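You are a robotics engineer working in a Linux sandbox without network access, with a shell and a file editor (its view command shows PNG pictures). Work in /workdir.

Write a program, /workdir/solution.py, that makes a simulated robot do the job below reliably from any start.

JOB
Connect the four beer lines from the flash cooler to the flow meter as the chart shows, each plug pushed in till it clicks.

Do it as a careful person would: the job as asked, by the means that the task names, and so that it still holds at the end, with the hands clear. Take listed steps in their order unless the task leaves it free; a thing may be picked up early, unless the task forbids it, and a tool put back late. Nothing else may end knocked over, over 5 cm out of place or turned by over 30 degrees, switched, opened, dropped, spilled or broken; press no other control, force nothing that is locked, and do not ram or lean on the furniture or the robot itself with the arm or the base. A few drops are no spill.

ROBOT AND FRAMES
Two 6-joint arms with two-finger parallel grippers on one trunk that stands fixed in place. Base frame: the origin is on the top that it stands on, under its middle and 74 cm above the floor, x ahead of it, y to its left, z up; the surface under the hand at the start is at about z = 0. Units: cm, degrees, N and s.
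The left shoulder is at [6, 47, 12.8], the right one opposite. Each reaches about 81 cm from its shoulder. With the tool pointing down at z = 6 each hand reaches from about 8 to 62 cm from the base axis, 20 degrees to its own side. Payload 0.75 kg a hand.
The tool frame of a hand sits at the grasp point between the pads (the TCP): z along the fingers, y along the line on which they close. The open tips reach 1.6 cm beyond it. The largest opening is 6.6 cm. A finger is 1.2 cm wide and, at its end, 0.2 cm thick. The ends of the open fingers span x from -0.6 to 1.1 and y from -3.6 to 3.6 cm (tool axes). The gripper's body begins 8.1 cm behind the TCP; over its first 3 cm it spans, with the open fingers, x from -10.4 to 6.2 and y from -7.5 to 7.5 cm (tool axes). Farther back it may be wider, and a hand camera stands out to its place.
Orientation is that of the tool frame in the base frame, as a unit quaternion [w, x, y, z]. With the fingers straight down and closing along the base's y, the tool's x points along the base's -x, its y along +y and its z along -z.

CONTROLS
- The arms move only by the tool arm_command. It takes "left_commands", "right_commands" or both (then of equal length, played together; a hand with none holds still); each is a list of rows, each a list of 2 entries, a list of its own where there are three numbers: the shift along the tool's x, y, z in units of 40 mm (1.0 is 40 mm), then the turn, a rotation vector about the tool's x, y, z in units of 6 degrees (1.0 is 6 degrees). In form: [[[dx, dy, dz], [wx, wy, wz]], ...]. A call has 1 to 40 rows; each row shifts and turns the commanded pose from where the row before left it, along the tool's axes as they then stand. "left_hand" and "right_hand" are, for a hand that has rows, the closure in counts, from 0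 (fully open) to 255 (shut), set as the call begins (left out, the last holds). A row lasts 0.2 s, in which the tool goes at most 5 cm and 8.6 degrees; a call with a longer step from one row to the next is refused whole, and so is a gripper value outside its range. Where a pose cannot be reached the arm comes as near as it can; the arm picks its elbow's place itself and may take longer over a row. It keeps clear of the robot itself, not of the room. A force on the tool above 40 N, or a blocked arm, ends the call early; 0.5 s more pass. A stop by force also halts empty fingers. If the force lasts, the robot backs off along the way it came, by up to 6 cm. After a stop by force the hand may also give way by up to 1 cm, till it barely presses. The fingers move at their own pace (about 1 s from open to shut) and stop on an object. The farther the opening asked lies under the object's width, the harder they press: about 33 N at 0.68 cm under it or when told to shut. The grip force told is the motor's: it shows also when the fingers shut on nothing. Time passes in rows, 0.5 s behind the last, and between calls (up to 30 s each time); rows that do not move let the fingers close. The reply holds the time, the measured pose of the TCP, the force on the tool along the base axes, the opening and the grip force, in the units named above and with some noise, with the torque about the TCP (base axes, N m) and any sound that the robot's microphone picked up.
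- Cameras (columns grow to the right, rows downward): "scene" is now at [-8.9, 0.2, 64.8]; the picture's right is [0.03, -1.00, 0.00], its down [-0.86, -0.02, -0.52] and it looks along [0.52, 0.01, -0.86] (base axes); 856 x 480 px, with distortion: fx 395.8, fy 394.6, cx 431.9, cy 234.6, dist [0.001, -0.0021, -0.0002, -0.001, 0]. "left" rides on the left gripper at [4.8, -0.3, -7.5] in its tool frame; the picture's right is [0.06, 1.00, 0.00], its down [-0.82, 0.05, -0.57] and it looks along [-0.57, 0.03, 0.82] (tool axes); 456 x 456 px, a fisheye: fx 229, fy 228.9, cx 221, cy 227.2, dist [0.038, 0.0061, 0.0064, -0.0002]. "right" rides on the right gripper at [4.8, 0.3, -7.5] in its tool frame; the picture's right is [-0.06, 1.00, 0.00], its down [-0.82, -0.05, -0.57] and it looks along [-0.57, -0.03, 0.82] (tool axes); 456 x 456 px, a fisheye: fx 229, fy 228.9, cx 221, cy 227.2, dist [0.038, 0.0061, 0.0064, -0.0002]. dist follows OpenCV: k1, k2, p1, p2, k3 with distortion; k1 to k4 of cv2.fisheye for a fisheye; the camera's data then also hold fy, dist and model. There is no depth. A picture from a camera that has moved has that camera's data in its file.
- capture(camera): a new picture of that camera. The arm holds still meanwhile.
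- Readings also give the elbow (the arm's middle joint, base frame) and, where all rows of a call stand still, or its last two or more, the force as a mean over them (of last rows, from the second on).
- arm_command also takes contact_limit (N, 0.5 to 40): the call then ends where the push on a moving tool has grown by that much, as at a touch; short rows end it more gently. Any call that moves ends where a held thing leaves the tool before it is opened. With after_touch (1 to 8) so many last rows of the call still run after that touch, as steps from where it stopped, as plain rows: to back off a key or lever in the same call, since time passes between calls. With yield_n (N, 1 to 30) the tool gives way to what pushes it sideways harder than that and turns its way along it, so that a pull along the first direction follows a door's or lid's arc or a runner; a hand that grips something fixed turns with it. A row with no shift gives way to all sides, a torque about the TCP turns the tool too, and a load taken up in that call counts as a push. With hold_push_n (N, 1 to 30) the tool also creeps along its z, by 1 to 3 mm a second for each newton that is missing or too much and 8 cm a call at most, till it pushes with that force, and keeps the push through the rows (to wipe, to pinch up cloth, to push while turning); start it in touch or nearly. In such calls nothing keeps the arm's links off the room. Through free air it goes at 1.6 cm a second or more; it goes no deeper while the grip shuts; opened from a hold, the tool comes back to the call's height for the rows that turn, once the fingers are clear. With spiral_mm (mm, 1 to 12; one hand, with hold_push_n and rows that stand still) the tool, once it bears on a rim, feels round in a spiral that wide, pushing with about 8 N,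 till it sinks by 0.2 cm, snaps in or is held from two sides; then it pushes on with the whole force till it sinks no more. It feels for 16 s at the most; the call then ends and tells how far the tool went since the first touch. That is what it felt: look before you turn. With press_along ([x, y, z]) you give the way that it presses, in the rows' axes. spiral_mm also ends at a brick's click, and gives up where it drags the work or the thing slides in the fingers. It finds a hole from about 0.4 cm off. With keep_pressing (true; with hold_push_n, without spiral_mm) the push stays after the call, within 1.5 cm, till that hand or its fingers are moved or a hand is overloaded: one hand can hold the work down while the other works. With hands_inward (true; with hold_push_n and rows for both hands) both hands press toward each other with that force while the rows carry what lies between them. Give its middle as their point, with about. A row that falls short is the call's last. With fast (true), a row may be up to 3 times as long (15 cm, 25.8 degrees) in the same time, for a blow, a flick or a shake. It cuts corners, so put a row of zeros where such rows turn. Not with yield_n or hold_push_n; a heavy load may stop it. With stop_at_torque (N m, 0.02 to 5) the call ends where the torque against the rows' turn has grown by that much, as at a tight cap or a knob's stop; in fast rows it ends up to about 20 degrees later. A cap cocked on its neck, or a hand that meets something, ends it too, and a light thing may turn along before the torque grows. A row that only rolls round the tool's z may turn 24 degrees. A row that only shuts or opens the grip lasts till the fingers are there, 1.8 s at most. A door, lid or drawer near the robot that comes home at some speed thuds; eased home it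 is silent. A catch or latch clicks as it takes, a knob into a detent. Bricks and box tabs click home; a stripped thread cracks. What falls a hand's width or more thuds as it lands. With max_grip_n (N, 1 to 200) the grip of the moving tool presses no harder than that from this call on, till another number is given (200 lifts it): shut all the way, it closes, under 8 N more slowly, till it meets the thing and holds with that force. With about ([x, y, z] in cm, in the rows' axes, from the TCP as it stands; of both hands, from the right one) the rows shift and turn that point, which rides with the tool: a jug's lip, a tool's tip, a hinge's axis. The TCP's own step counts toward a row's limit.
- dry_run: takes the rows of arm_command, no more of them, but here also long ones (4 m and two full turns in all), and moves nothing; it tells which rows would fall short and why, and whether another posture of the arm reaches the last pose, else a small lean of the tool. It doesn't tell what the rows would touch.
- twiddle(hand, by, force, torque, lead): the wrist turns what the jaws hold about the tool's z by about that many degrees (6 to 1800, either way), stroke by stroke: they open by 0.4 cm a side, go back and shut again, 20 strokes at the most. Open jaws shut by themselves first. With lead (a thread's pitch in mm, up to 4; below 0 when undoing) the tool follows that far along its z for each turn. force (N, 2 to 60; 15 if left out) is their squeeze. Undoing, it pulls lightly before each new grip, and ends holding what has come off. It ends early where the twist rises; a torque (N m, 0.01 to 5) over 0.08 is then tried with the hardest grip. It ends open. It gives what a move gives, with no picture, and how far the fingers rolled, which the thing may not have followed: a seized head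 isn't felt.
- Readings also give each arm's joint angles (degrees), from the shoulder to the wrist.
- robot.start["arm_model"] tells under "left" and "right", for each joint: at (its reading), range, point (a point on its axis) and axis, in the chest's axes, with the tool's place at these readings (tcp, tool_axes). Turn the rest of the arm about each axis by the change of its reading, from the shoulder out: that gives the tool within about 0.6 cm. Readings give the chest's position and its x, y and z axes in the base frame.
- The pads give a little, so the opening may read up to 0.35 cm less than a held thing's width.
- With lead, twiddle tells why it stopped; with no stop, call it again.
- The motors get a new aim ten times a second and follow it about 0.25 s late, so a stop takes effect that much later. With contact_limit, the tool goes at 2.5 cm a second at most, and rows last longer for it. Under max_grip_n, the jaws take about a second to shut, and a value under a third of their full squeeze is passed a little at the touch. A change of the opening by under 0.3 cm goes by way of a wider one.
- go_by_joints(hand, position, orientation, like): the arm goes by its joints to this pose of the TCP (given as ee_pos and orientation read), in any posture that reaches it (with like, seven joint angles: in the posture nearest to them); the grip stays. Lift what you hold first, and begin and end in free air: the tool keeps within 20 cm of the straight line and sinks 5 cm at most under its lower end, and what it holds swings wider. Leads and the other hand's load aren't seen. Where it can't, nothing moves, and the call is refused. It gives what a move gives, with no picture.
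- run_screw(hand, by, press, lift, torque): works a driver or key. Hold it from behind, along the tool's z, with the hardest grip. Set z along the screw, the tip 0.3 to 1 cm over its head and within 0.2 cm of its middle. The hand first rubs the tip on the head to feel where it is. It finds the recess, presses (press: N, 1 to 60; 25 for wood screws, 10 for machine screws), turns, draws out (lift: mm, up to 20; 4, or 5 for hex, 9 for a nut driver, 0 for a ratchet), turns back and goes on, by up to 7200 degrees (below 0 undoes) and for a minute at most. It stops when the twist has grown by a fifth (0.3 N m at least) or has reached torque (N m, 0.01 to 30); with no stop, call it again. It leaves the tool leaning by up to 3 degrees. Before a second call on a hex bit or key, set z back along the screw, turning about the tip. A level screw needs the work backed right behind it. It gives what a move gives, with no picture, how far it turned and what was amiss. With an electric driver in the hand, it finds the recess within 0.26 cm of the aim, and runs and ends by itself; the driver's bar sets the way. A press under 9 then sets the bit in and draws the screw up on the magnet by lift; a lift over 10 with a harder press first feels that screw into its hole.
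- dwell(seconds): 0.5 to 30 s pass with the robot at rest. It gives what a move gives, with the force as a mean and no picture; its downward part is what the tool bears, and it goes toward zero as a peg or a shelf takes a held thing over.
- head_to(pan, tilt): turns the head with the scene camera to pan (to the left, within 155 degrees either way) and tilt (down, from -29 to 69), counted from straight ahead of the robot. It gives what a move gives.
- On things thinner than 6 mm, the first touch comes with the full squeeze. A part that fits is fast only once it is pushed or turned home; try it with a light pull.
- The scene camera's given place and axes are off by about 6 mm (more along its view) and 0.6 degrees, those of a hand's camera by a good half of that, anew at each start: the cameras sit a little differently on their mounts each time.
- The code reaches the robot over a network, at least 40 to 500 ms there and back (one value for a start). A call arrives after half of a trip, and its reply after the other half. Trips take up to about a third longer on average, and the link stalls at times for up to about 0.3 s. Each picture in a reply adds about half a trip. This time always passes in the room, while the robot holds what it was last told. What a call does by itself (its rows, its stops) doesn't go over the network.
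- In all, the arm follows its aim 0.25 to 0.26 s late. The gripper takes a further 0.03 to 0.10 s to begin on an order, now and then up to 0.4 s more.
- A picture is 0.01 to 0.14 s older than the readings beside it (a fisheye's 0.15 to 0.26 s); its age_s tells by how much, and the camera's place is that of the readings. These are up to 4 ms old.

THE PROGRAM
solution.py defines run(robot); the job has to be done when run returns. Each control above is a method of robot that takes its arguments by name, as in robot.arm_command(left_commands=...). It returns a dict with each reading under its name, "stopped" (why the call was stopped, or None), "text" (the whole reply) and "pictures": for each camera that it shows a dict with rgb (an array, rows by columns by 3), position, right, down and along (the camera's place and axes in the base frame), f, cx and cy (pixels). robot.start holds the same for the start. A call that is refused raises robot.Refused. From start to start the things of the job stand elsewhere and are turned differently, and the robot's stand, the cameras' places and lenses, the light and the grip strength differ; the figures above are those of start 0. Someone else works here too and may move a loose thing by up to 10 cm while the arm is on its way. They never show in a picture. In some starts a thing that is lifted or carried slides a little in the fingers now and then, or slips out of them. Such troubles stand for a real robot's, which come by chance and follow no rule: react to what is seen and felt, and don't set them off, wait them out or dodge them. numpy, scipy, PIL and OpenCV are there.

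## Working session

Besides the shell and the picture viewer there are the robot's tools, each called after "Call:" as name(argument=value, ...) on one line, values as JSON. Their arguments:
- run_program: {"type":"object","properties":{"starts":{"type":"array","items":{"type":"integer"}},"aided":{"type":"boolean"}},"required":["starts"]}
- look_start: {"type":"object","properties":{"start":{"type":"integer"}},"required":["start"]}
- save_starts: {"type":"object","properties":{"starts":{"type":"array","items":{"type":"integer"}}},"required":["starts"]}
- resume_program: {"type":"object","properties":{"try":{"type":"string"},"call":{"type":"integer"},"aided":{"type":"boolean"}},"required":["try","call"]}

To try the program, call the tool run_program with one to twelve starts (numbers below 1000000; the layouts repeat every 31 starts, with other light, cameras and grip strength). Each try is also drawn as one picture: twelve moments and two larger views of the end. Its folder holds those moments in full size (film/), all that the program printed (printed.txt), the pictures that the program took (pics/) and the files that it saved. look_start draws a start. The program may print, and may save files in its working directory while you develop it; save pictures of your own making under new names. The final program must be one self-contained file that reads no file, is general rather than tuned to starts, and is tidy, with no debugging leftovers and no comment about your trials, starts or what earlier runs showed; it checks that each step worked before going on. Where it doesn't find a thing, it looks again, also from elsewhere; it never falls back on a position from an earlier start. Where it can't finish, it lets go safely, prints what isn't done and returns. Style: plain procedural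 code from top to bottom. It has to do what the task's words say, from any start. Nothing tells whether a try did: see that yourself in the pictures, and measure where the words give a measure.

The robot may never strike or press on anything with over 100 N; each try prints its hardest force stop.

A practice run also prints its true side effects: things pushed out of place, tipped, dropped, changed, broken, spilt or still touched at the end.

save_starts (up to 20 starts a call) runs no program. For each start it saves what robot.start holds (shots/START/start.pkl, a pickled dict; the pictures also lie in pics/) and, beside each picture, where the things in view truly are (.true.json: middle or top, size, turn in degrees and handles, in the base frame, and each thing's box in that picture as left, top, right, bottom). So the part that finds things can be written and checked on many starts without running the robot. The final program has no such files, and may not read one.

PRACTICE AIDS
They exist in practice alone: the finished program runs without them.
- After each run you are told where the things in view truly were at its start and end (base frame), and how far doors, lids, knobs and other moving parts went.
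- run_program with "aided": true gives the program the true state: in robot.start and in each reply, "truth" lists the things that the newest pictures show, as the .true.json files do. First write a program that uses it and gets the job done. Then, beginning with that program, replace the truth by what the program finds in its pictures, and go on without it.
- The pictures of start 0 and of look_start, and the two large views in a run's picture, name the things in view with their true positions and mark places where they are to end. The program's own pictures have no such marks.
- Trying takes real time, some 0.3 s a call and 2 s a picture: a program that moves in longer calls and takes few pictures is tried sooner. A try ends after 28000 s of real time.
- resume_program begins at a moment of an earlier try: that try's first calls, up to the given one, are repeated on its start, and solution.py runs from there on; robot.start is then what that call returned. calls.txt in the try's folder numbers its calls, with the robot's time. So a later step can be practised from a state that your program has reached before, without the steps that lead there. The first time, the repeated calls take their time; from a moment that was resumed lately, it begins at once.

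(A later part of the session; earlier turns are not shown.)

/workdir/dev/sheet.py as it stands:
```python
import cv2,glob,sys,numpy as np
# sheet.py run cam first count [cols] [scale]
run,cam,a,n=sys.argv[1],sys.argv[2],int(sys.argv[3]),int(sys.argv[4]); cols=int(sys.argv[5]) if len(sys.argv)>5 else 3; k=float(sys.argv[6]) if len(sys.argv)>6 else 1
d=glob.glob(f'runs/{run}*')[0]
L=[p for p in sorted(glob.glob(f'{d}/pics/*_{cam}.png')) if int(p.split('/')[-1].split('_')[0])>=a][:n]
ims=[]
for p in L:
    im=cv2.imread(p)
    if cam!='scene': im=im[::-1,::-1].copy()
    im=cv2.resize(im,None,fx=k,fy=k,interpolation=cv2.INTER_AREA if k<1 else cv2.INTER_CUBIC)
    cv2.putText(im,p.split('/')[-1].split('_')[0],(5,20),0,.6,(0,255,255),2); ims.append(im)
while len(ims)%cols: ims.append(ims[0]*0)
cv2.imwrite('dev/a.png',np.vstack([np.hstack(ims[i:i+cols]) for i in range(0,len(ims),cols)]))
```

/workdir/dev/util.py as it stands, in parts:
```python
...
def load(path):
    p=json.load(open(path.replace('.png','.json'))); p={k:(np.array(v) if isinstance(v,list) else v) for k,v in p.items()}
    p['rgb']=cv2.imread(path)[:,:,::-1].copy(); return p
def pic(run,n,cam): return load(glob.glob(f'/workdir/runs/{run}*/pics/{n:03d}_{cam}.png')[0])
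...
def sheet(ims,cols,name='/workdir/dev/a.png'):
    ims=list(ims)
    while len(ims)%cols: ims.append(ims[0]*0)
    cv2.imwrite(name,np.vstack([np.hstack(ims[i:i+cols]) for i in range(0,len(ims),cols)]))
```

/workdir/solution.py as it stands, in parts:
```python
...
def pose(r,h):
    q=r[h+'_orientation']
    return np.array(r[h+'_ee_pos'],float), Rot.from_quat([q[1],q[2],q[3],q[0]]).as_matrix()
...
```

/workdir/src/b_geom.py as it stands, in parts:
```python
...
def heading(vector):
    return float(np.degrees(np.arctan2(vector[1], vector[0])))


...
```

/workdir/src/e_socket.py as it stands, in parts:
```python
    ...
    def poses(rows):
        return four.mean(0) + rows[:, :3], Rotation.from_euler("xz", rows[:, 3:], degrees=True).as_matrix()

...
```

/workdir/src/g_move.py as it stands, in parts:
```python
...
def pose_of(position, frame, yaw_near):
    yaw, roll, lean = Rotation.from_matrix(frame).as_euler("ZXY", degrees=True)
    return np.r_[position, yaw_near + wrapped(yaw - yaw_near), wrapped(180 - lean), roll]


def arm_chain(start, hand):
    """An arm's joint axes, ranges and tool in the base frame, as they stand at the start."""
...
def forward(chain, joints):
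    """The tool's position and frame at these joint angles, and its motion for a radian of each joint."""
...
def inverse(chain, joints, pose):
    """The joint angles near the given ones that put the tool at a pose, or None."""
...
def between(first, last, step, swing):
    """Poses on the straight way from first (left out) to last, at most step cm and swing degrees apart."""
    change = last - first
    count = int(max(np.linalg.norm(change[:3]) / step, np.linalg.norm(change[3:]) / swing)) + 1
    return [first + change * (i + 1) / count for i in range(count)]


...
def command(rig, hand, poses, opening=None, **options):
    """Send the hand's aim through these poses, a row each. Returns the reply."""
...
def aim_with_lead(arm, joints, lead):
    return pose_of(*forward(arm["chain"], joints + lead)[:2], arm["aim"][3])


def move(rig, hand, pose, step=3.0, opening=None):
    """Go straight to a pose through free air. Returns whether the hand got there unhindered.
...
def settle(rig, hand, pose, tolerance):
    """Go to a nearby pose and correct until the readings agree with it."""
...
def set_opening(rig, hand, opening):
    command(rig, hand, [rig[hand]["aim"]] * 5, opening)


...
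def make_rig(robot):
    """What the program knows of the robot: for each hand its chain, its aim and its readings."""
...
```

View /workdir/start0/pics/000_scene.png

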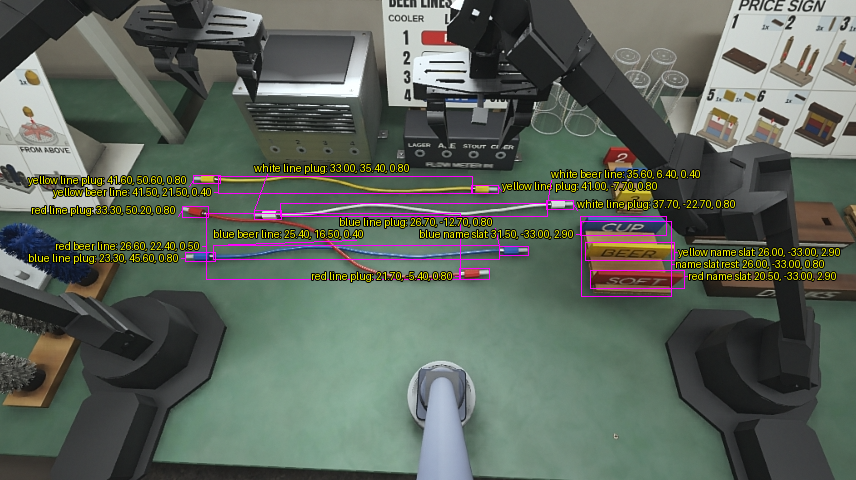

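```bash
cd /workdir; cat runs/007_start0/solution.py | tail -60; cat runs/008_start0/solution.py | tail -50; cat runs/007_start0/calls.txt | cut -c1-150; cat dev/t3.py
```

```text
    q=r[h+'_orientation']
    return np.array(r[h+'_ee_pos'],float), Rot.from_quat([q[1],q[2],q[3],q[0]]).as_matrix()
def tool_axes(yaw,pitch):
    return (Rot.from_euler('z',yaw,degrees=True)*Rot.from_euler('y',180-pitch,degrees=True)).as_matrix()
def rows_to(p0,R0,p1,R1,step=3.0,turn=6.0):
    w=Rot.from_matrix(R0.T@R1).as_rotvec()
    n=int(max(1,np.ceil(np.linalg.norm(p1-p0)/step),np.ceil(np.degrees(np.linalg.norm(w))/turn)))
    out=[]
    for i in range(n):
        R=R0@Rot.from_rotvec(w*i/n).as_matrix()
        out.append([list(R.T@(p1-p0)/n/4),list(np.degrees(w)/n/6)])
    return out
LOG=[]; cmd={}; G={}
Z=[[0,0,0],[0,0,0]]
def show(tag,r,h):
    p,R=pose(r,h); G['r']=r
    extra=[l for l in r['text'].split('\n') if not l.startswith(('clock','left_','right_','chest','head','left j','right j','stops so'))]
    print(tag,r['clock'],p,'lag',p-cmd[h][0],r[h+'_contact_force'],r[h+'_width'],np.array(r[h+'_joint angles'])[[0,1,3,4,5,6]],extra or '')
    LOG.append((tag,r))
def go(h,p,R=None,step=3.0,turn=6.0,**k):
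    p=np.array(p,float); R=cmd[h][1] if R is None else R
    r=G['robot'].arm_command(**{h+'_commands':rows_to(*cmd[h],p,R,step,turn)},**k)
    cmd[h]=pose(r,h) if r['stopped'] else (p,R); show(h[0],r,h); return r
def grip(h,v,n=3,**k):
    r=G['robot'].arm_command(**{h+'_commands':[Z]*n,h+'_hand':v},**k); show('grip',r,h); return r
def cap(c):
    r=G['robot'].capture(camera=c); LOG.append(('cap',r)); return r
def plugs(r,col):
    T=r['truth']; T=T['things'] if isinstance(T,dict) else T
    P=[np.array(t['centre']) for t in T if t['name']==col+' line plug']
    E=[np.array(t['corners']) for t in T if t['name']==col+' beer line']
    out=[]
    for c in P:
        a=None
        if E:
            e=E[0][np.argmin(np.linalg.norm(E[0]-c,axis=1))]; a=(c-e)/np.linalg.norm(c-e)
        out.append((c,a))
    return sorted(out,key=lambda t:-t[0][1])
def begin(robot):
    G['robot']=robot
    for h in ('left','right'): cmd[h]=pose(robot.start,h)
def end(): pickle.dump(LOG,open('log.pkl','wb'))
def run(robot):
    begin(robot); h='left'
    go('left',[25,47,30],tool_axes(0,0)); go('right',[25,-40,30],tool_axes(0,0))
    robot.head_to(pan=10,tilt=55)
    r=cap('scene'); c,a=plugs(r,'yellow')[0]; yaw=np.degrees(np.arctan2(a[1],a[0])); print(c,a,yaw)
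    R=tool_axes(yaw,43); t=c-0.3*a-R[:,2]*1.1+[-1.1,0,0]
    go(h,t+[0,0,10],R,left_hand=120)
    go(h,t+[0,0,2]); cap(h)
    go(h,t+[0,0,-2],step=0.2,contact_limit=4)
    go(h,cmd[h][0]+[0,0,0.4])
    cap(h)
    grip(h,255,6); r=cap(h); print(plugs(r,'yellow'))
    go(h,t+[0,0,7]); r=cap(h); print(plugs(r,'yellow'))
    go(h,[36,25,8],tool_axes(0,43),step=2,turn=4); r=cap(h); print(plugs(r,'yellow')); cap('scene')
    for x in (39,41):
        go(h,[x,24,5.5]); r=cap(h); print(plugs(r,'yellow'))
    r=cap('scene'); print(plugs(r,'yellow'))
    end()
def show(tag,r,h):
    p,R=pose(r,h); G['r']=r
    extra=[l for l in r['text'].split('\n') if not l.startswith(('clock','left_','right_','chest','head','left j','right j','stops so'))]
    print(tag,r['clock'],p,'lag',p-cmd[h][0],r[h+'_contact_force'],r[h+'_width'],np.array(r[h+'_joint angles'])[[0,1,3,4,5,6]],extra or '')
    LOG.append((tag,r))
def go(h,p,R=None,step=3.0,turn=6.0,**k):
    p=np.array(p,float); R=cmd[h][1] if R is None else R
    r=G['robot'].arm_command(**{h+'_commands':rows_to(*cmd[h],p,R,step,turn)},**k)
    cmd[h]=pose(r,h) if r['stopped'] else (p,R); show(h[0],r,h); return r
def grip(h,v,n=3,**k):
    r=G['robot'].arm_command(**{h+'_commands':[Z]*n,h+'_hand':v},**k); show('grip',r,h); return r
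def cap(c):
    r=G['robot'].capture(camera=c); LOG.append(('cap',r)); return r
def plugs(r,col):
    T=r['truth']; T=T['things'] if isinstance(T,dict) else T
    P=[np.array(t['centre']) for t in T if t['name']==col+' line plug']
    E=[np.array(t['corners']) for t in T if t['name']==col+' beer line']
    out=[]
    for c in P:
        a=None
        if E:
            e=E[0][np.argmin(np.linalg.norm(E[0]-c,axis=1))]; a=(c-e)/np.linalg.norm(c-e)
        out.append((c,a))
    return sorted(out,key=lambda t:-t[0][1])
def begin(robot):
    G['robot']=robot
    for h in ('left','right'): cmd[h]=pose(robot.start,h)
def end(): pickle.dump(LOG,open('log.pkl','wb'))
def run(robot):
    G['robot']=robot; h='left'
    cmd[h]=(np.array([39,24,5.5]),tool_axes(0,43))
    S=np.array([47.05,25.06,4.6])
    def where():
        r=cap(h); c,a=plugs(r,'yellow')[0]; print('   plug',c,a); return c,a
    go(h,[39,26.5,8.5]); where()
    go(h,[39,26.5,5.5])
    for d in (3,3,1.5,1.5,0.8,0.8):
        c,a=where()
        go(h,cmd[h][0]+S-[2.65+d,0,0]-c)
    where()
    r=go(h,cmd[h][0]+[2,0,0],step=0.2,contact_limit=5); where()
    R=cmd[h][1]
    r=robot.arm_command(left_commands=[Z]*5,hold_push_n=15,spiral_mm=4,press_along=list(R.T@[1,0,0])); show('spiral',r,h); where()
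    cmd[h]=pose(r,h)
    for i in range(4):
        r=go(h,cmd[h][0]+[0.4,0,0]); where()
    cap('scene')
    for i in range(7):
        r=go(h,cmd[h][0]-[0.4,0,0]); where()
    end()
1 2.1 s arm_command
2 5.5 s arm_command
3 6.9 s head_to
4 7.1 s capture
5 11.4 s arm_command
6 12.7 s arm_command
7 12.9 s capture
8 16.6 s arm_command
9 17.6 s arm_command
10 17.8 s capture
11 20.2 s arm_command
12 20.5 s capture
13 21.9 s arm_command
14 22.2 s capture
15 27.7 s arm_command
16 27.9 s capture
17 28.3 s capture
18 29.5 s arm_command
19 29.8 s capture
20 30.8 s arm_command
21 31.0 s capture
22 31.3 s capture
exec(open('dev/util.py').read())
for i in (0,1,4,5,7,11,29,30,14,28):
    p=pickle.load(open(f'shots/{i}/start.pkl','rb'))['pictures']['scene']; t=time.time(); print(i,rows_in_scene(p),round(time.time()-t,2))
p=pic('005',40,'right'); t=time.time(); r=fit_row(p,np.array([47,-2,5.])); print(r[0],Rotation.from_matrix(r[1]).as_euler('xyz',degrees=True),time.time()-t)
one=np.ones((456,456),np.float32)
for s in row_places(*r): print(s,fit_socket(p,one,s,r[1],1.5,1.0))
for n in (42,44): print(fit_socket(pic('005',n,'right'),one,row_places(*r)[2],r[1],2,1.0))
for n in (8,11,13): print(fit_socket(pic('005',n,'left'),one,np.array([47,26.5,6]),np.eye(3),2,1.0))
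```

```bash
cd /workdir; cat > dev/build.sh <<'EOF'
#!/bin/bash
# build.sh [extra files appended after the sources]
cat /workdir/src/*.py "$@" > /workdir/solution.py
python3 -m py_compile /workdir/solution.py
EOF
chmod +x dev/build.sh
cat > dev/dbg.py <<'EOF'

# ======== debug helpers (never in the final file)
import pickle
np.set_printoptions(precision=2,suppress=True,linewidth=170)
LOG=[]
def extra(r): return [l for l in r['text'].split('\n') if not l.startswith(('clock','left_','right_','chest','head','left j','right j','stops so'))]
def things(r):
    T=r.get('truth') or []; return T['things'] if isinstance(T,dict) else T
def tplugs(r,col):
    T=things(r)
    P=[np.array(t['centre']) for t in T if t['name']==col+' line plug']
    E=[np.array(t['corners']) for t in T if t['name']==col+' beer line']
    out=[]
    for c in P:
        a=None
        if E:
            e=E[0][np.argmin(np.linalg.norm(E[0]-c,axis=1))]; a=(c-e)/np.linalg.norm(c-e)
        out.append((c,a))
    return sorted(out,key=lambda t:-t[0][1])
EOF
cat > dev/x9.py <<'EOF'
def run(robot):
    rig=make_rig(robot); h='left'; arm=rig[h]
    def st(tag,r=None):
        print(tag,'pose',arm['pose'],'aim-pose',arm['aim']-arm['pose'],'w',arm['width'], '' if r is None else (r[h+'_contact_force'],extra(r)))
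    def where():
        r=robot.capture(camera=h); c,a=tplugs(r,'yellow')[0]; print('   plug',c,a); LOG.append((dict(arm),r)); return c,a
    for g in HANDS: print(move(rig,g,PARK[g]),rig[g]['pose'])
    robot.head_to(pan=10,tilt=55)
    r=robot.capture(camera='scene'); c,a=tplugs(r,'yellow')[0]; yaw=heading(a); print(c,a,yaw)
    t=np.r_[c-1.45*a+[-1.1,0,1.0],yaw,43,0]
    print(move(rig,h,t+[0,0,10,0,0,0],opening=3.5)); st('above')
    move(rig,h,t+[0,0,2,0,0,0]); st('near'); where()
    r=command(rig,h,between(arm['aim'],t-[0,0,2,0,0,0],0.2,5),contact_limit=4); st('touch',r)
    r=command(rig,h,[arm['aim']+[0,0,.4,0,0,0]]); set_opening(rig,h,0); st('shut'); where()
    move(rig,h,t+[0,0,7,0,0,0]); st('lift')
    move(rig,h,np.array([36,26,8,0,43,0.]),2); st('carry')
    S=np.array([46.5,25.0,5.0])
    for d in (3,3,1.5,0.8,0.5,0.5):
        c,a=where()
        settle(rig,h,arm['pose']+np.r_[S-[2.65+d,0,0]-c,-heading(a)*(d>1),0,0],0.06); st('d%.1f'%d)
    where()
    for i in range(8):
        r=command(rig,h,[arm['aim']+[0.4,0,0,0,0,0]]); st('push',r); where()
    robot.capture(camera='scene')
    for i in range(8):
        r=command(rig,h,[arm['aim']-[0.4,0,0,0,0,0]]); st('pull',r); where()
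    pickle.dump(LOG,open('log.pkl','wb'))
EOF
dev/build.sh dev/dbg.py dev/x9.py
```

```text
(no output)
```

Call:
run_program(starts=[0], aided=true)

```text
start 0: the program ran to its end; ended at 97 s after 84 calls; force stops 0; side effects: yellow line a is still touched; picture: runs/010_start0/film.png
truly, at the start (base frame, cm): yellow beer line middle [41.5, 21.5, 0.4]; yellow line plug middle [41.6, 50.6, 0.8], turned 12.0 degrees; yellow line plug middle [41.0, -7.7, 0.8], turned 10.0 degrees; red beer line middle [26.6, 22.4, 0.5]; red line plug middle [33.3, 50.2, 0.8], turned -176.0 degrees; red line plug middle [21.7, -5.4, 0.8], turned -177.0 degrees; blue beer line middle [25.4, 16.5, 0.4]; blue line plug middle [23.3, 45.6, 0.8], turned 24.0 degrees; blue line plug middle [26.7, -12.7, 0.8], turned 31.0 degrees; white beer line middle [35.6, 6.4, 0.4]; white line plug middle [33.0, 35.4, 0.8], turned 32.0 degrees; white line plug middle [37.7, -22.7, 0.8], turned 23.0 degrees; yellow name slat middle [26.0, -33.0, 2.9], turned -90.0 degrees; blue name slat middle [31.5, -33.0, 2.9], turned -90.0 degrees; red name slat middle [20.5, -33.0, 2.9], turned -90.0 degrees; name slat rest middle [26.0, -33.0, 0.8], turned -90.0 degrees
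truly, at the end (base frame, cm): yellow beer line middle [37.2, 5.6, 1.2]; yellow line plug middle [43.7, 24.7, 4.8], turned 58.0 degrees; yellow line plug middle [43.1, -21.6, 0.8], turned -5.0 degrees; red beer line middle [26.6, 22.4, 0.5]; red line plug middle [33.3, 50.2, 0.8], turned -176.0 degrees; red line plug middle [21.7, -5.4, 0.8], turned -177.0 degrees; blue beer line middle [25.4, 16.5, 0.4]; blue line plug middle [23.3, 45.6, 0.8], turned 24.0 degrees; blue line plug middle [26.7, -12.7, 0.8], turned 31.0 degrees; white beer line middle [35.5, 6.4, 0.4]; white line plug middle [33.0, 35.4, 0.8], turned 22.0 degrees; white line plug middle [37.7, -22.7, 0.8], turned 11.0 degrees; yellow name slat middle [26.0, -33.0, 2.9], turned -90.0 degrees; red name slat middle [20.5, -33.0, 2.9], turned -90.0 degrees; blue name slat middle [31.5, -33.0, 2.9], turned -90.0 degrees; name slat rest middle [26.0, -33.0, 0.8], turned -90.0 degrees
[])
   plug [43.6 24.7  5. ] [1. 0. 0.]
push pose [42.24 26.57  5.92  4.21 43.01  1.3 ] aim-pose [ 0.34  0.09 -0.16  0.38  0.23  0.44] w 1.47 ([-2.7, 1.7, 0.0], [])
   plug [44.  24.6  5.1] [1. 0. 0.]
push pose [42.56 26.6   5.84  4.46 42.91  1.33] aim-pose [ 0.42  0.06 -0.08  0.12  0.34  0.41] w 1.47 ([-3.8, 4.2, 0.0], [])
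   plug [44.3 24.7  5. ] [1. 0. 0.]
push pose [42.75 26.58  5.81  4.25 42.8   1.41] aim-pose [ 0.63  0.08 -0.05  0.34  0.44  0.32] w 1.47 ([-7.8, 4.5, 2.4], [])
   plug [44.5 24.7  5. ] [1.   0.04 0.  ]
push pose [43.21 26.58  5.8   4.25 42.8   1.41] aim-pose [ 0.57  0.08 -0.04  0.34  0.44  0.32] w 1.47 ([-7.2, 3.7, 1.3], [])
   plug [45.  24.7  5. ] [1. 0. 0.]
push pose [43.33 26.57  5.7   4.31 42.65  1.27] aim-pose [0.85 0.09 0.06 0.28 0.6  0.47] w 1.47 ([-12.7, 5.4, 5.0], [])
   plug [45.1 24.7  4.9] [1.   0.04 0.04]
push pose [43.38 26.54  5.55  4.28 42.19  1.54] aim-pose [1.2  0.12 0.21 0.3  1.06 0.2 ] w 1.47 ([-18.1, 7.8, 6.0], [])
   plug [45.1 24.7  4.8] [1.   0.04 0.04]
push pose [43.45 26.54  5.44  4.17 42.15  1.59] aim-pose [1.53 0.12 0.32 0.41 1.1  0.15] w 1.47 ([-21.7, 8.5, 7.1], [])
   plug [45.2 24.7  4.8] [0.99 0.04 0.12]
pull pose [43.47 26.53  5.43  4.28 42.04  1.55] aim-pose [1.11 0.13 0.33 0.31 1.2  0.19] w 1.47 ([-19.1, 7.6, 7.7], [])
   plug [45.2 24.7  4.8] [0.99 0.04 0.12]
pull pose [43.48 26.54  5.44  4.56 42.14  1.31] aim-pose [0.7  0.12 0.32 0.03 1.1  0.43] w 1.47 ([-13.0, 2.9, 3.9], [])
   plug [45.2 24.7  4.8] [0.99 0.04 0.12]
pull pose [43.48 26.56  5.45  4.46 42.29  1.35] aim-pose [0.3  0.1  0.31 0.13 0.95 0.39] w 1.47 ([-4.0, 1.6, 1.7], [])
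   plug [45.2 24.7  4.8] [0.99 0.04 0.12]
pull pose [43.45 26.62  5.53  4.39 42.66  1.48] aim-pose [-0.07  0.04  0.23  0.19  0.59  0.26] w 1.47 ([1.3, -1.8, 0.5], [])
   plug [45.2 24.7  4.8] [1.   0.   0.08]
pull pose [43.43 26.71  5.67  4.25 43.02  1.41] aim-pose [-0.45 -0.05  0.09  0.34  0.23  0.33] w 1.46 ([8.0, -4.0, -3.2], [])
   plug [45.1 24.8  4.9] [1.   0.   0.04]
pull pose [43.08 26.71  5.7   4.34 43.17  1.61] aim-pose [-0.5  -0.05  0.06  0.25  0.07  0.13] w 1.46 ([6.7, -3.6, -2.5], [])
   plug [44.8 24.8  4.9] [1.   0.   0.04]
pull pose [42.58 26.7   5.68  4.44 43.03  1.58] aim-pose [-0.4  -0.04  0.08  0.15  0.22  0.16] w 1.46 ([3.1, -2.2, -1.4], [])
   plug [44.3 24.8  4.9] [1.   0.   0.04]
pull pose [42.04 26.64  5.61  4.23 42.92  1.67] aim-pose [-0.26  0.02  0.15  0.36  0.33  0.07] w 1.46 ([2.2, -1.9, -2.1], [])
   plug [43.7 24.7  4.8] [1.   0.   0.04]
```

```bash
cd /workdir; head -26 runs/010_start0/printed.txt | cut -c1-230; ls runs/010_start0/pics | tr '\n' ' '; python3 dev/sheet.py 010 scene 4 3 1 1
```

```text
True [23.81 44.77 27.97  0.11  0.11 -0.34]
True [ 23.67 -42.38  27.66   0.23  -0.23   1.15]
[41.6 50.6  0.8] [0. 1. 0.] 90.0
True
above pose [40.73 49.28 11.72 90.06 42.97  0.15] aim-pose [-0.   -0.01 -0.23  0.15  0.31  0.28] w 3.51 
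near pose [40.7  49.27  3.93 90.33 42.97 -0.48] aim-pose [-0.3  -0.04 -0.43 -0.2   0.31  0.65] w 3.51 
   plug [41.6 50.6  0.8] [0. 1. 0.]
touch pose [40.82 49.21  1.52 90.14 43.08 -0.32] aim-pose [0. 0. 0. 0. 0. 0.] w 3.51 ([-0.7, -0.3, 0.1], ["stopped in row 15 (left hand): the force on the tool changed by as much as was asked; the commanded pose now lies on the ro
shut pose [40.65 49.24  1.61 90.12 43.33  0.3 ] aim-pose [ 0.17 -0.03  0.31  0.02 -0.26 -0.62] w 1.47 
   plug [41.7 50.6  0.8] [0.04 1.   0.  ]
lift pose [40.32 49.24  8.59 90.01 43.    0.69] aim-pose [ 0.25 -0.27  0.45 -0.36 -0.33 -0.64] w 1.47 
carry pose [35.98 26.27  7.91 -0.38 43.58  0.89] aim-pose [-0.25  0.02  0.05 -0.65  0.04  0.18] w 1.47 
   plug [37.6 24.2  7.1] [ 1.   -0.08  0.  ]
d3.0 pose [39.17 27.11  5.8   4.56 43.4   0.9 ] aim-pose [-0.37  0.11 -0.6  -0.48 -0.73  0.86] w 1.47 
   plug [40.9 25.2  4.9] [1.   0.04 0.  ]
d3.0 pose [39.2  26.84  5.98  2.17 43.2   1.11] aim-pose [ 0.15 -0.38  0.58 -0.31  0.62 -0.52] w 1.47 
   plug [40.9 24.8  5.1] [ 1.   -0.04  0.  ]
d1.5 pose [40.64 27.03  5.83  4.49 43.26  1.06] aim-pose [ 0.26  0.03 -0.09  0.22 -0.03  0.24] w 1.47 
   plug [42.4 25.1  5. ] [1.   0.04 0.  ]
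d0.8 pose [41.23 27.11  5.67  4.91 43.26  0.89] aim-pose [-0.35  0.06 -0.59 -0.23 -0.62  0.53] w 1.47 
   plug [42.9 25.2  4.8] [1.   0.04 0.  ]
d0.5 pose [41.79 26.91  5.94  4.74 43.26  1.08] aim-pose [ 0.11 -0.31 -0.06 -0.06  0.1  -0.07] w 1.47 
   plug [43.5 25.   5.1] [1. 0. 0.]
d0.5 pose [41.71 26.96  5.85  4.91 43.28  1.5 ] aim-pose [ 0.07 -0.3  -0.09 -0.33 -0.04  0.23] w 1.47 
   plug [43.5 25.1  5. ] [1.   0.04 0.  ]
push pose [41.85 26.62  5.88  4.04 43.02  1.49] aim-pose [ 0.33  0.04 -0.12  0.55  0.23  0.25] w 1.47 ([-2.4, 1.2, 0.4], [])
000_left.json 000_left.png 000_right.json 000_right.png 000_scene.json 000_scene.png 005_scene.json 005_scene.png 009_left.json 009_left.png 014_left.json 014_left.png 018_left.json 018_left.png 026_left.json 026_left.png 035_left.json 035_left.png 037_left.json 037_left.png 045_left.json 045_left.png 054_left.json 054_left.png 063_left.json 063_left.png 065_left.json 065_left.png 067_left.json 067_left.png 069_left.json 069_left.png 072_left.json 072_left.png 074_left.json 074_left.png 076_left.json 076_left.png 078_left.json 078_left.png 081_left.json 081_left.png 082_scene.json 082_scene.png 084_left.json 084_left.png 086_left.json 086_left.png 088_left.json 088_left.png 091_left.json 091_left.png 093_left.json 093_left.png 095_left.json 095_left.png 097_left.json 097_left.png 100_left.json 100_left.png 
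```

```bash
cd /workdir; python3 - <<'EOF'
exec(open('dev/util.py').read())
ims=[]
for n in (63,67,72,76,81,93):
    p=pic('010',n,'left'); im=p['rgb'][::-1,::-1,::-1][120:330,130:340]
    im=cv2.resize(im,None,fx=2,fy=2,interpolation=cv2.INTER_CUBIC); cv2.putText(im,str(n),(5,20),0,.6,(0,255,255),2); ims.append(im)
sheet(ims,3)
EOF
```

```text
(no output)
```

View /workdir/dev/a.png

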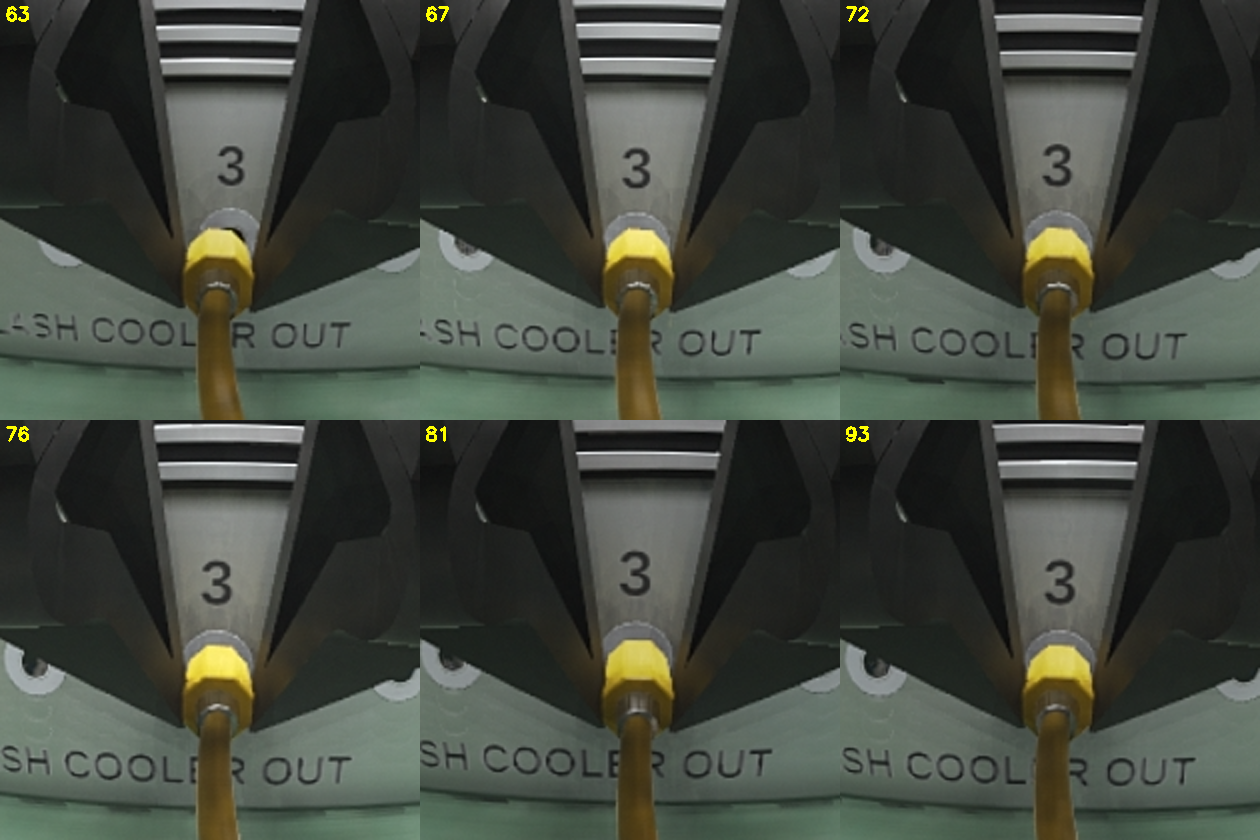

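```bash
cd /workdir; cat > dev/t4.py <<'EOF'
exec(open('dev/util.py').read())
start=pickle.load(open('shots/0/start.pkl','rb')); ch=arm_chain(start,'left')
L=pickle.load(open('runs/008_start0/log.pkl','rb'))
print(len(L),[len(l) for l in L][:6])
aim=np.array([39,24,5.5]); rows=[]
import re
for line in open('runs/008_start0/printed.txt'):
    if not line.startswith('l '): continue
    m=re.findall(r'\[([^\]]*)\]',line); rows.append(np.array(m[1].split(),float))
R=[l[1] for l in L if l[0]=='l']
for lag,r in zip(rows,R):
    w,x,y,z=r['left_orientation']; pose=pose_of(r['left_ee_pos'],Rotation.from_quat([x,y,z,w]).as_matrix(),0)
    q=inverse(ch,np.array(r['left_joint angles'])[JOINTS],pose); 
    qa=inverse(ch,q,np.r_[pose[:3]-lag,0,43,0])
    J=forward(ch,q)[2]; tau=-(J[:3].T@np.array(r['left_contact_force'])/100+J[3:].T/20@np.array(r['left_moment']))
    print(qa-q,tau,tau/np.radians(qa-q))
EOF
python3 dev/t4.py | head -12; python3 - <<'EOF'
import pickle
L=pickle.load(open('/workdir/runs/009_start2/log.pkl','rb')); print(len(L), type(L[3]), [type(x) for x in L[3]])
EOF
tail -30 runs/009_start2/solution.py
```

```text
43 [2, 2, 2, 2, 2, 2]
[-0.11 -0.26 -0.55  0.06  0.16 -0.08] [-0.3  -0.29  0.43  0.07  0.32 -0.  ] [160.48  64.   -45.11  67.53 113.07   0.84]
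[-0.03  0.95 -0.53 -0.35  0.16  0.72] [-0.56  0.24  0.13 -0.01  0.17  0.01] [979.78  14.76 -14.57   1.7   59.85   0.98]
[ 0.02  0.9  -1.27 -0.53  0.11  0.49] [ 0.47 -0.24 -1.16 -0.3  -0.39 -0.08] [1352.22  -15.6    52.49   32.97 -197.33   -9.46]
[ 0.24  0.7  -1.35  0.13  0.13  0.14] [ 0.25 -0.05 -0.8  -0.17 -0.22 -0.02] [ 59.96  -3.79  33.99 -76.7  -95.46  -7.63]
[-0.16  0.66 -1.25 -0.06 -0.08  0.25] [ 0.04 -0.3  -1.2  -0.24 -0.26 -0.01] [-14.88 -26.37  55.38 243.78 197.2   -2.11]
[-0.27  0.45 -0.92 -0.26 -0.12  0.26] [ 0.27 -0.05 -0.8  -0.22 -0.29 -0.07] [-56.22  -5.82  49.66  47.1  136.42 -15.91]
[-0.25  0.51 -1.2   0.09 -0.15 -0.09] [ 0.23 -0.1  -1.02 -0.24 -0.32 -0.05] [ -51.76  -11.57   49.03 -152.6   122.01   34.38]
[-0.05  0.4  -1.12  0.15 -0.16 -0.07] [ 0.38 -0.53 -1.32 -0.22 -0.28  0.  ] [-394.04  -75.32   67.42  -86.26  102.9    -2.74]
[ 0.07 -0.05  0.52 -2.41 -0.23  2.88] [-0.82  0.09 -0.05 -0.09  0.35  0.  ] [-661.01 -108.75   -5.49    2.23  -86.81    0.05]
[-0.17  0.48 -0.56 -0.63  0.44  1.21] [-0.87  0.04 -2.16 -0.54 -0.17 -0.06] [293.37   4.47 221.34  48.49 -22.45  -2.78]
[-0.58  0.43 -0.94 -1.25  0.49  1.73] [-1.17  0.3  -2.89 -0.67 -0.3  -0.04] [115.1   40.53 175.3   30.66 -35.44  -1.25]
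def plugs(r,col):
    T=r['truth']; T=T['things'] if isinstance(T,dict) else T
    P=[np.array(t['centre']) for t in T if t['name']==col+' line plug']
    E=[np.array(t['corners']) for t in T if t['name']==col+' beer line']
    out=[]
    for c in P:
        a=None
        if E:
            e=E[0][np.argmin(np.linalg.norm(E[0]-c,axis=1))]; a=(c-e)/np.linalg.norm(c-e)
        out.append((c,a))
    return sorted(out,key=lambda t:-t[0][1])
def begin(robot):
    G['robot']=robot
    for h in ('left','right'): cmd[h]=pose(robot.start,h)
def end(): pickle.dump(LOG,open('log.pkl','wb'))
import io,contextlib
def run(robot):
  with contextlib.redirect_stdout(io.StringIO()):
    begin(robot); rng=np.random.default_rng(1)
    go('left',[25,47,30],tool_axes(0,0)); go('right',[25,-40,30],tool_axes(0,0))
    for h,y in (('left',25),('right',-8)):
        c=np.array([35,y,9.]); go(h,c+[0,0,10],tool_axes(0,43)); go(h,c)
        for i in range(50):
            s=rng.choice([0.3,1,2])
            p=np.clip(cmd[h][0]+rng.normal(0,s,3),c-3,c+3)
            R=tool_axes(0,43)@Rot.from_rotvec(rng.normal(0,0.02,3)).as_matrix() if i%3==0 else None
            go(h,p,R,step=1)
            if i%5==0: grip(h,0,3)
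        go(h,[25,47 if y>0 else -40,30],tool_axes(0,0))
    pickle.dump((robot.start['arm_model'],LOG),open('log.pkl','wb'))Traceback (most recent call last):
  File "<stdin>", line 2, in <module>
IndexError: tuple index out of range
```

```bash
cd /workdir; cat >> dev/dbg.py <<'EOF'
CMD=[]
_command=command
def command(rig,hand,poses,opening=None,**options):
    r=_command(rig,hand,poses,opening,**options); a=rig[hand]
    CMD.append(dict(hand=hand,aim=poses[-1],pose=a['pose'],joints=a['joints'],F=np.array(r[hand+'_contact_force']),M=np.array(r[hand+'_moment']),w=a['width'],stopped=r['stopped'],n=len(poses),clock=r['clock']))
    return r
EOF
cat > dev/x10.py <<'EOF'
def run(robot):
    rig=make_rig(robot); h='left'; arm=rig[h]
    def st(tag,r=None):
        print(tag,'pose',arm['pose'],'aim-pose',arm['aim']-arm['pose'],'w',arm['width'], '' if r is None else (r[h+'_contact_force'],r[h+'_moment'],extra(r)))
    def where():
        r=robot.capture(camera=h); c,a=tplugs(r,'yellow')[0]; print('   plug',c,a); LOG.append((dict(arm),r)); return c,a
    for g in HANDS: move(rig,g,PARK[g])
    c=np.array([41.6,50.6,.8]); a=np.array([0,1,0]); yaw=90
    t=np.r_[c-1.45*a+[-1.1,0,1.0],yaw,43,0]
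    move(rig,h,t+[0,0,10,0,0,0],opening=3.5)
    move(rig,h,t+[0,0,2,0,0,0])
    r=command(rig,h,between(arm['aim'],t-[0,0,2,0,0,0],0.2,5),contact_limit=4)
    r=command(rig,h,[arm['aim']+[0,0,.4,0,0,0]]); set_opening(rig,h,0)
    move(rig,h,t+[0,0,7,0,0,0])
    move(rig,h,np.array([36,26,8,4,43,0.]),2)
    S=np.array([46.5,24.7,5.0])
    for d in (3,1.5,0.5):
        c,a=where()
        settle(rig,h,arm['pose']+np.r_[S-[2.65+d,0,0]-c,0,0,0],0.1)
    where()
    for i in range(5):
        r=command(rig,h,[arm['aim']+[0.4,0,0,0,0,0]]); st('push',r)
    where()
    K=np.array([100,265,227,30,37,10.4])
    q0=arm['joints'].copy()
    for F in (10,15,20,24,28,32,36,20,0,-5,-10,-12,0):
        q=arm['joints']; p,R,J=forward(arm['chain'],q); ahead=np.array([2.5,0,-1.1])
        w=np.r_[F,0,0]; tau=J[:3].T@w/100+J[3:].T/20@np.cross(ahead/100,w)
        lead=np.degrees(tau/K)
        r=command(rig,h,[aim_with_lead(arm,q,lead)]*4); st('F%d'%F,r); where()
    pickle.dump((LOG,CMD),open('log.pkl','wb'))
EOF
dev/build.sh dev/dbg.py dev/x10.py
```

```text
(no output)
```

Call:
run_program(starts=[0], aided=true)

```text
start 0: the program ran to its end; ended at 78 s after 59 calls; force stops 0; side effects: yellow line a is still touched; picture: runs/011_start0/film.png
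truly, at the start (base frame, cm): yellow beer line middle [41.5, 21.5, 0.4]; yellow line plug middle [41.6, 50.6, 0.8], turned 12.0 degrees; yellow line plug middle [41.0, -7.7, 0.8], turned 10.0 degrees; red beer line middle [26.6, 22.4, 0.5]; red line plug middle [33.3, 50.2, 0.8], turned -176.0 degrees; red line plug middle [21.7, -5.4, 0.8], turned -177.0 degrees; blue beer line middle [25.4, 16.5, 0.4]; blue line plug middle [23.3, 45.6, 0.8], turned 24.0 degrees; blue line plug middle [26.7, -12.7, 0.8], turned 31.0 degrees; white beer line middle [35.6, 6.4, 0.4]; white line plug middle [33.0, 35.4, 0.8], turned 32.0 degrees; white line plug middle [37.7, -22.7, 0.8], turned 23.0 degrees; yellow name slat middle [26.0, -33.0, 2.9], turned -90.0 degrees; blue name slat middle [31.5, -33.0, 2.9], turned -90.0 degrees; red name slat middle [20.5, -33.0, 2.9], turned -90.0 degrees; name slat rest middle [26.0, -33.0, 0.8], turned -90.0 degrees
truly, at the end (base frame, cm): yellow beer line middle [38.0, 5.5, 1.3]; yellow line plug middle [44.8, 24.9, 5.0], turned 80.0 degrees; yellow line plug middle [42.8, -22.1, 0.8], turned 176.0 degrees; red beer line middle [26.6, 22.4, 0.5]; red line plug middle [33.3, 50.2, 0.8], turned -176.0 degrees; red line plug middle [21.7, -5.4, 0.8], turned -177.0 degrees; blue beer line middle [25.4, 16.5, 0.4]; blue line plug middle [23.3, 45.6, 0.8], turned 24.0 degrees; blue line plug middle [26.7, -12.7, 0.8], turned 31.0 degrees; white beer line middle [35.6, 6.4, 0.4]; white line plug middle [33.0, 35.4, 0.8], turned 27.0 degrees; white line plug middle [37.7, -22.7, 0.8], turned 11.0 degrees; yellow name slat middle [26.0, -33.0, 2.9], turned -90.0 degrees; red name slat middle [20.5, -33.0, 2.9], turned -90.0 degrees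; blue name slat middle [31.5, -33.0, 2.9], turned -90.0 degrees; name slat rest middle [26.0, -33.0, 0.8], turned -90.0 degrees
, [0.0, -0.06, 0.14], [])
   plug [44.5 24.7  5. ] [1.   0.04 0.  ]
F10 pose [43.01 26.67  5.97  3.81 43.98  1.18] aim-pose [0.7  0.43 0.55 0.72 1.01 0.16] w 1.47 ([-3.9, 0.9, -2.9], [-0.04, 0.22, 0.03], [])
   plug [44.7 24.7  5.1] [1. 0. 0.]
F15 pose [43.27 26.75  6.13  3.25 44.61  1.89] aim-pose [ 1.17  0.74  0.88  1.14  1.58 -0.05] w 1.46 ([-5.9, 0.3, -4.4], [-0.08, 0.23, -0.01], [])
   plug [45.  24.8  5.2] [ 1.    0.   -0.04]
F20 pose [43.37 26.73  6.21  2.6  44.98  2.39] aim-pose [1.78 1.14 1.32 1.51 2.59 0.43] w 1.47 ([-15.4, 2.6, -3.9], [-0.15, 0.41, 0.11], [])
   plug [45.1 24.8  5.2] [ 1.    0.   -0.08]
F24 pose [43.48 26.73  6.32  2.08 45.6   3.47] aim-pose [2.13 1.38 1.58 1.68 2.92 0.12] w 1.46 ([-21.0, 1.9, -4.1], [-0.12, 0.45, -0.02], [])
   plug [45.1 24.8  5.3] [ 1.    0.   -0.08]
F28 pose [43.61 26.75  6.41  1.4  46.25  4.14] aim-pose [2.47 1.62 1.9  2.17 3.53 0.8 ] w 1.47 ([-27.4, 4.3, -3.9], [-0.12, 0.47, 0.05], [])
   plug [45.1 24.8  5.3] [ 0.99  0.   -0.12]
F32 pose [43.86 26.76  6.53  0.48 47.1   5.41] aim-pose [2.69 1.92 2.18 2.83 3.95 0.5 ] w 1.47 ([-27.7, 3.4, -6.8], [-0.19, 0.47, 0.08], [])
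   plug [45.2 24.8  5.3] [ 0.99 -0.04 -0.16]
F36 pose [44.16 26.79  6.67 -0.35 48.08  6.81] aim-pose [2.98 2.21 2.49 3.3  4.46 0.72] w 1.47 ([-26.2, 0.6, -10.1], [-0.22, 0.49, 0.03], [])
   plug [45.2 24.8  5.3] [ 0.99 -0.04 -0.16]
F20 pose [44.16 26.82  6.67 -0.55 48.22  6.91] aim-pose [1.84 1.19 1.45 1.67 2.89 1.11] w 1.47 ([-19.3, 1.4, -4.9], [-0.08, 0.29, 0.15], [])
   plug [45.2 24.8  5.3] [ 0.99 -0.04 -0.16]
F0 pose [44.06 26.87  6.58 -0.36 47.97  6.81] aim-pose [ 0.1  -0.05  0.09 -0.2   0.25  0.09] w 1.46 ([3.0, -1.1, -5.8], [0.03, -0.22, 0.11], [])
   plug [45.1 24.9  5.3] [ 0.99 -0.04 -0.12]
F-5 pose [43.98 26.91  6.45 -0.01 47.59  6.52] aim-pose [-0.39 -0.32 -0.22 -0.69 -0.36 -0.  ] w 1.4 ([6.2, -0.6, -2.2], [-0.01, -0.28, 0.15], [])
   plug [45.1 24.9  5.2] [ 1.   -0.04 -0.08]
F-10 pose [43.87 26.92  6.34  0.41 47.1   5.82] aim-pose [-0.84 -0.56 -0.59 -1.06 -1.    0.12] w 1.4 ([7.4, 0.0, 1.0], [0.05, -0.32, 0.13], [])
   plug [44.9 24.9  5.1] [ 1.   -0.04 -0.04]
F-12 pose [43.69 26.89  6.2   1.05 46.61  5.04] aim-pose [-0.96 -0.62 -0.69 -1.36 -1.3   0.11] w 1.4 ([6.0, 0.1, 4.8], [0.15, -0.28, 0.13], [])
   plug [44.8 24.9  5. ] [ 1.   -0.04  0.  ]
F0 pose [43.66 26.87  6.16  1.15 46.4   5.  ] aim-pose [ 0.03  0.02  0.04 -0.1   0.21  0.04] w 1.4 ([-0.2, 0.4, 0.7], [0.05, 0.02, 0.06], [])
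   plug [44.8 24.9  5. ] [ 1.   -0.04  0.04]
```

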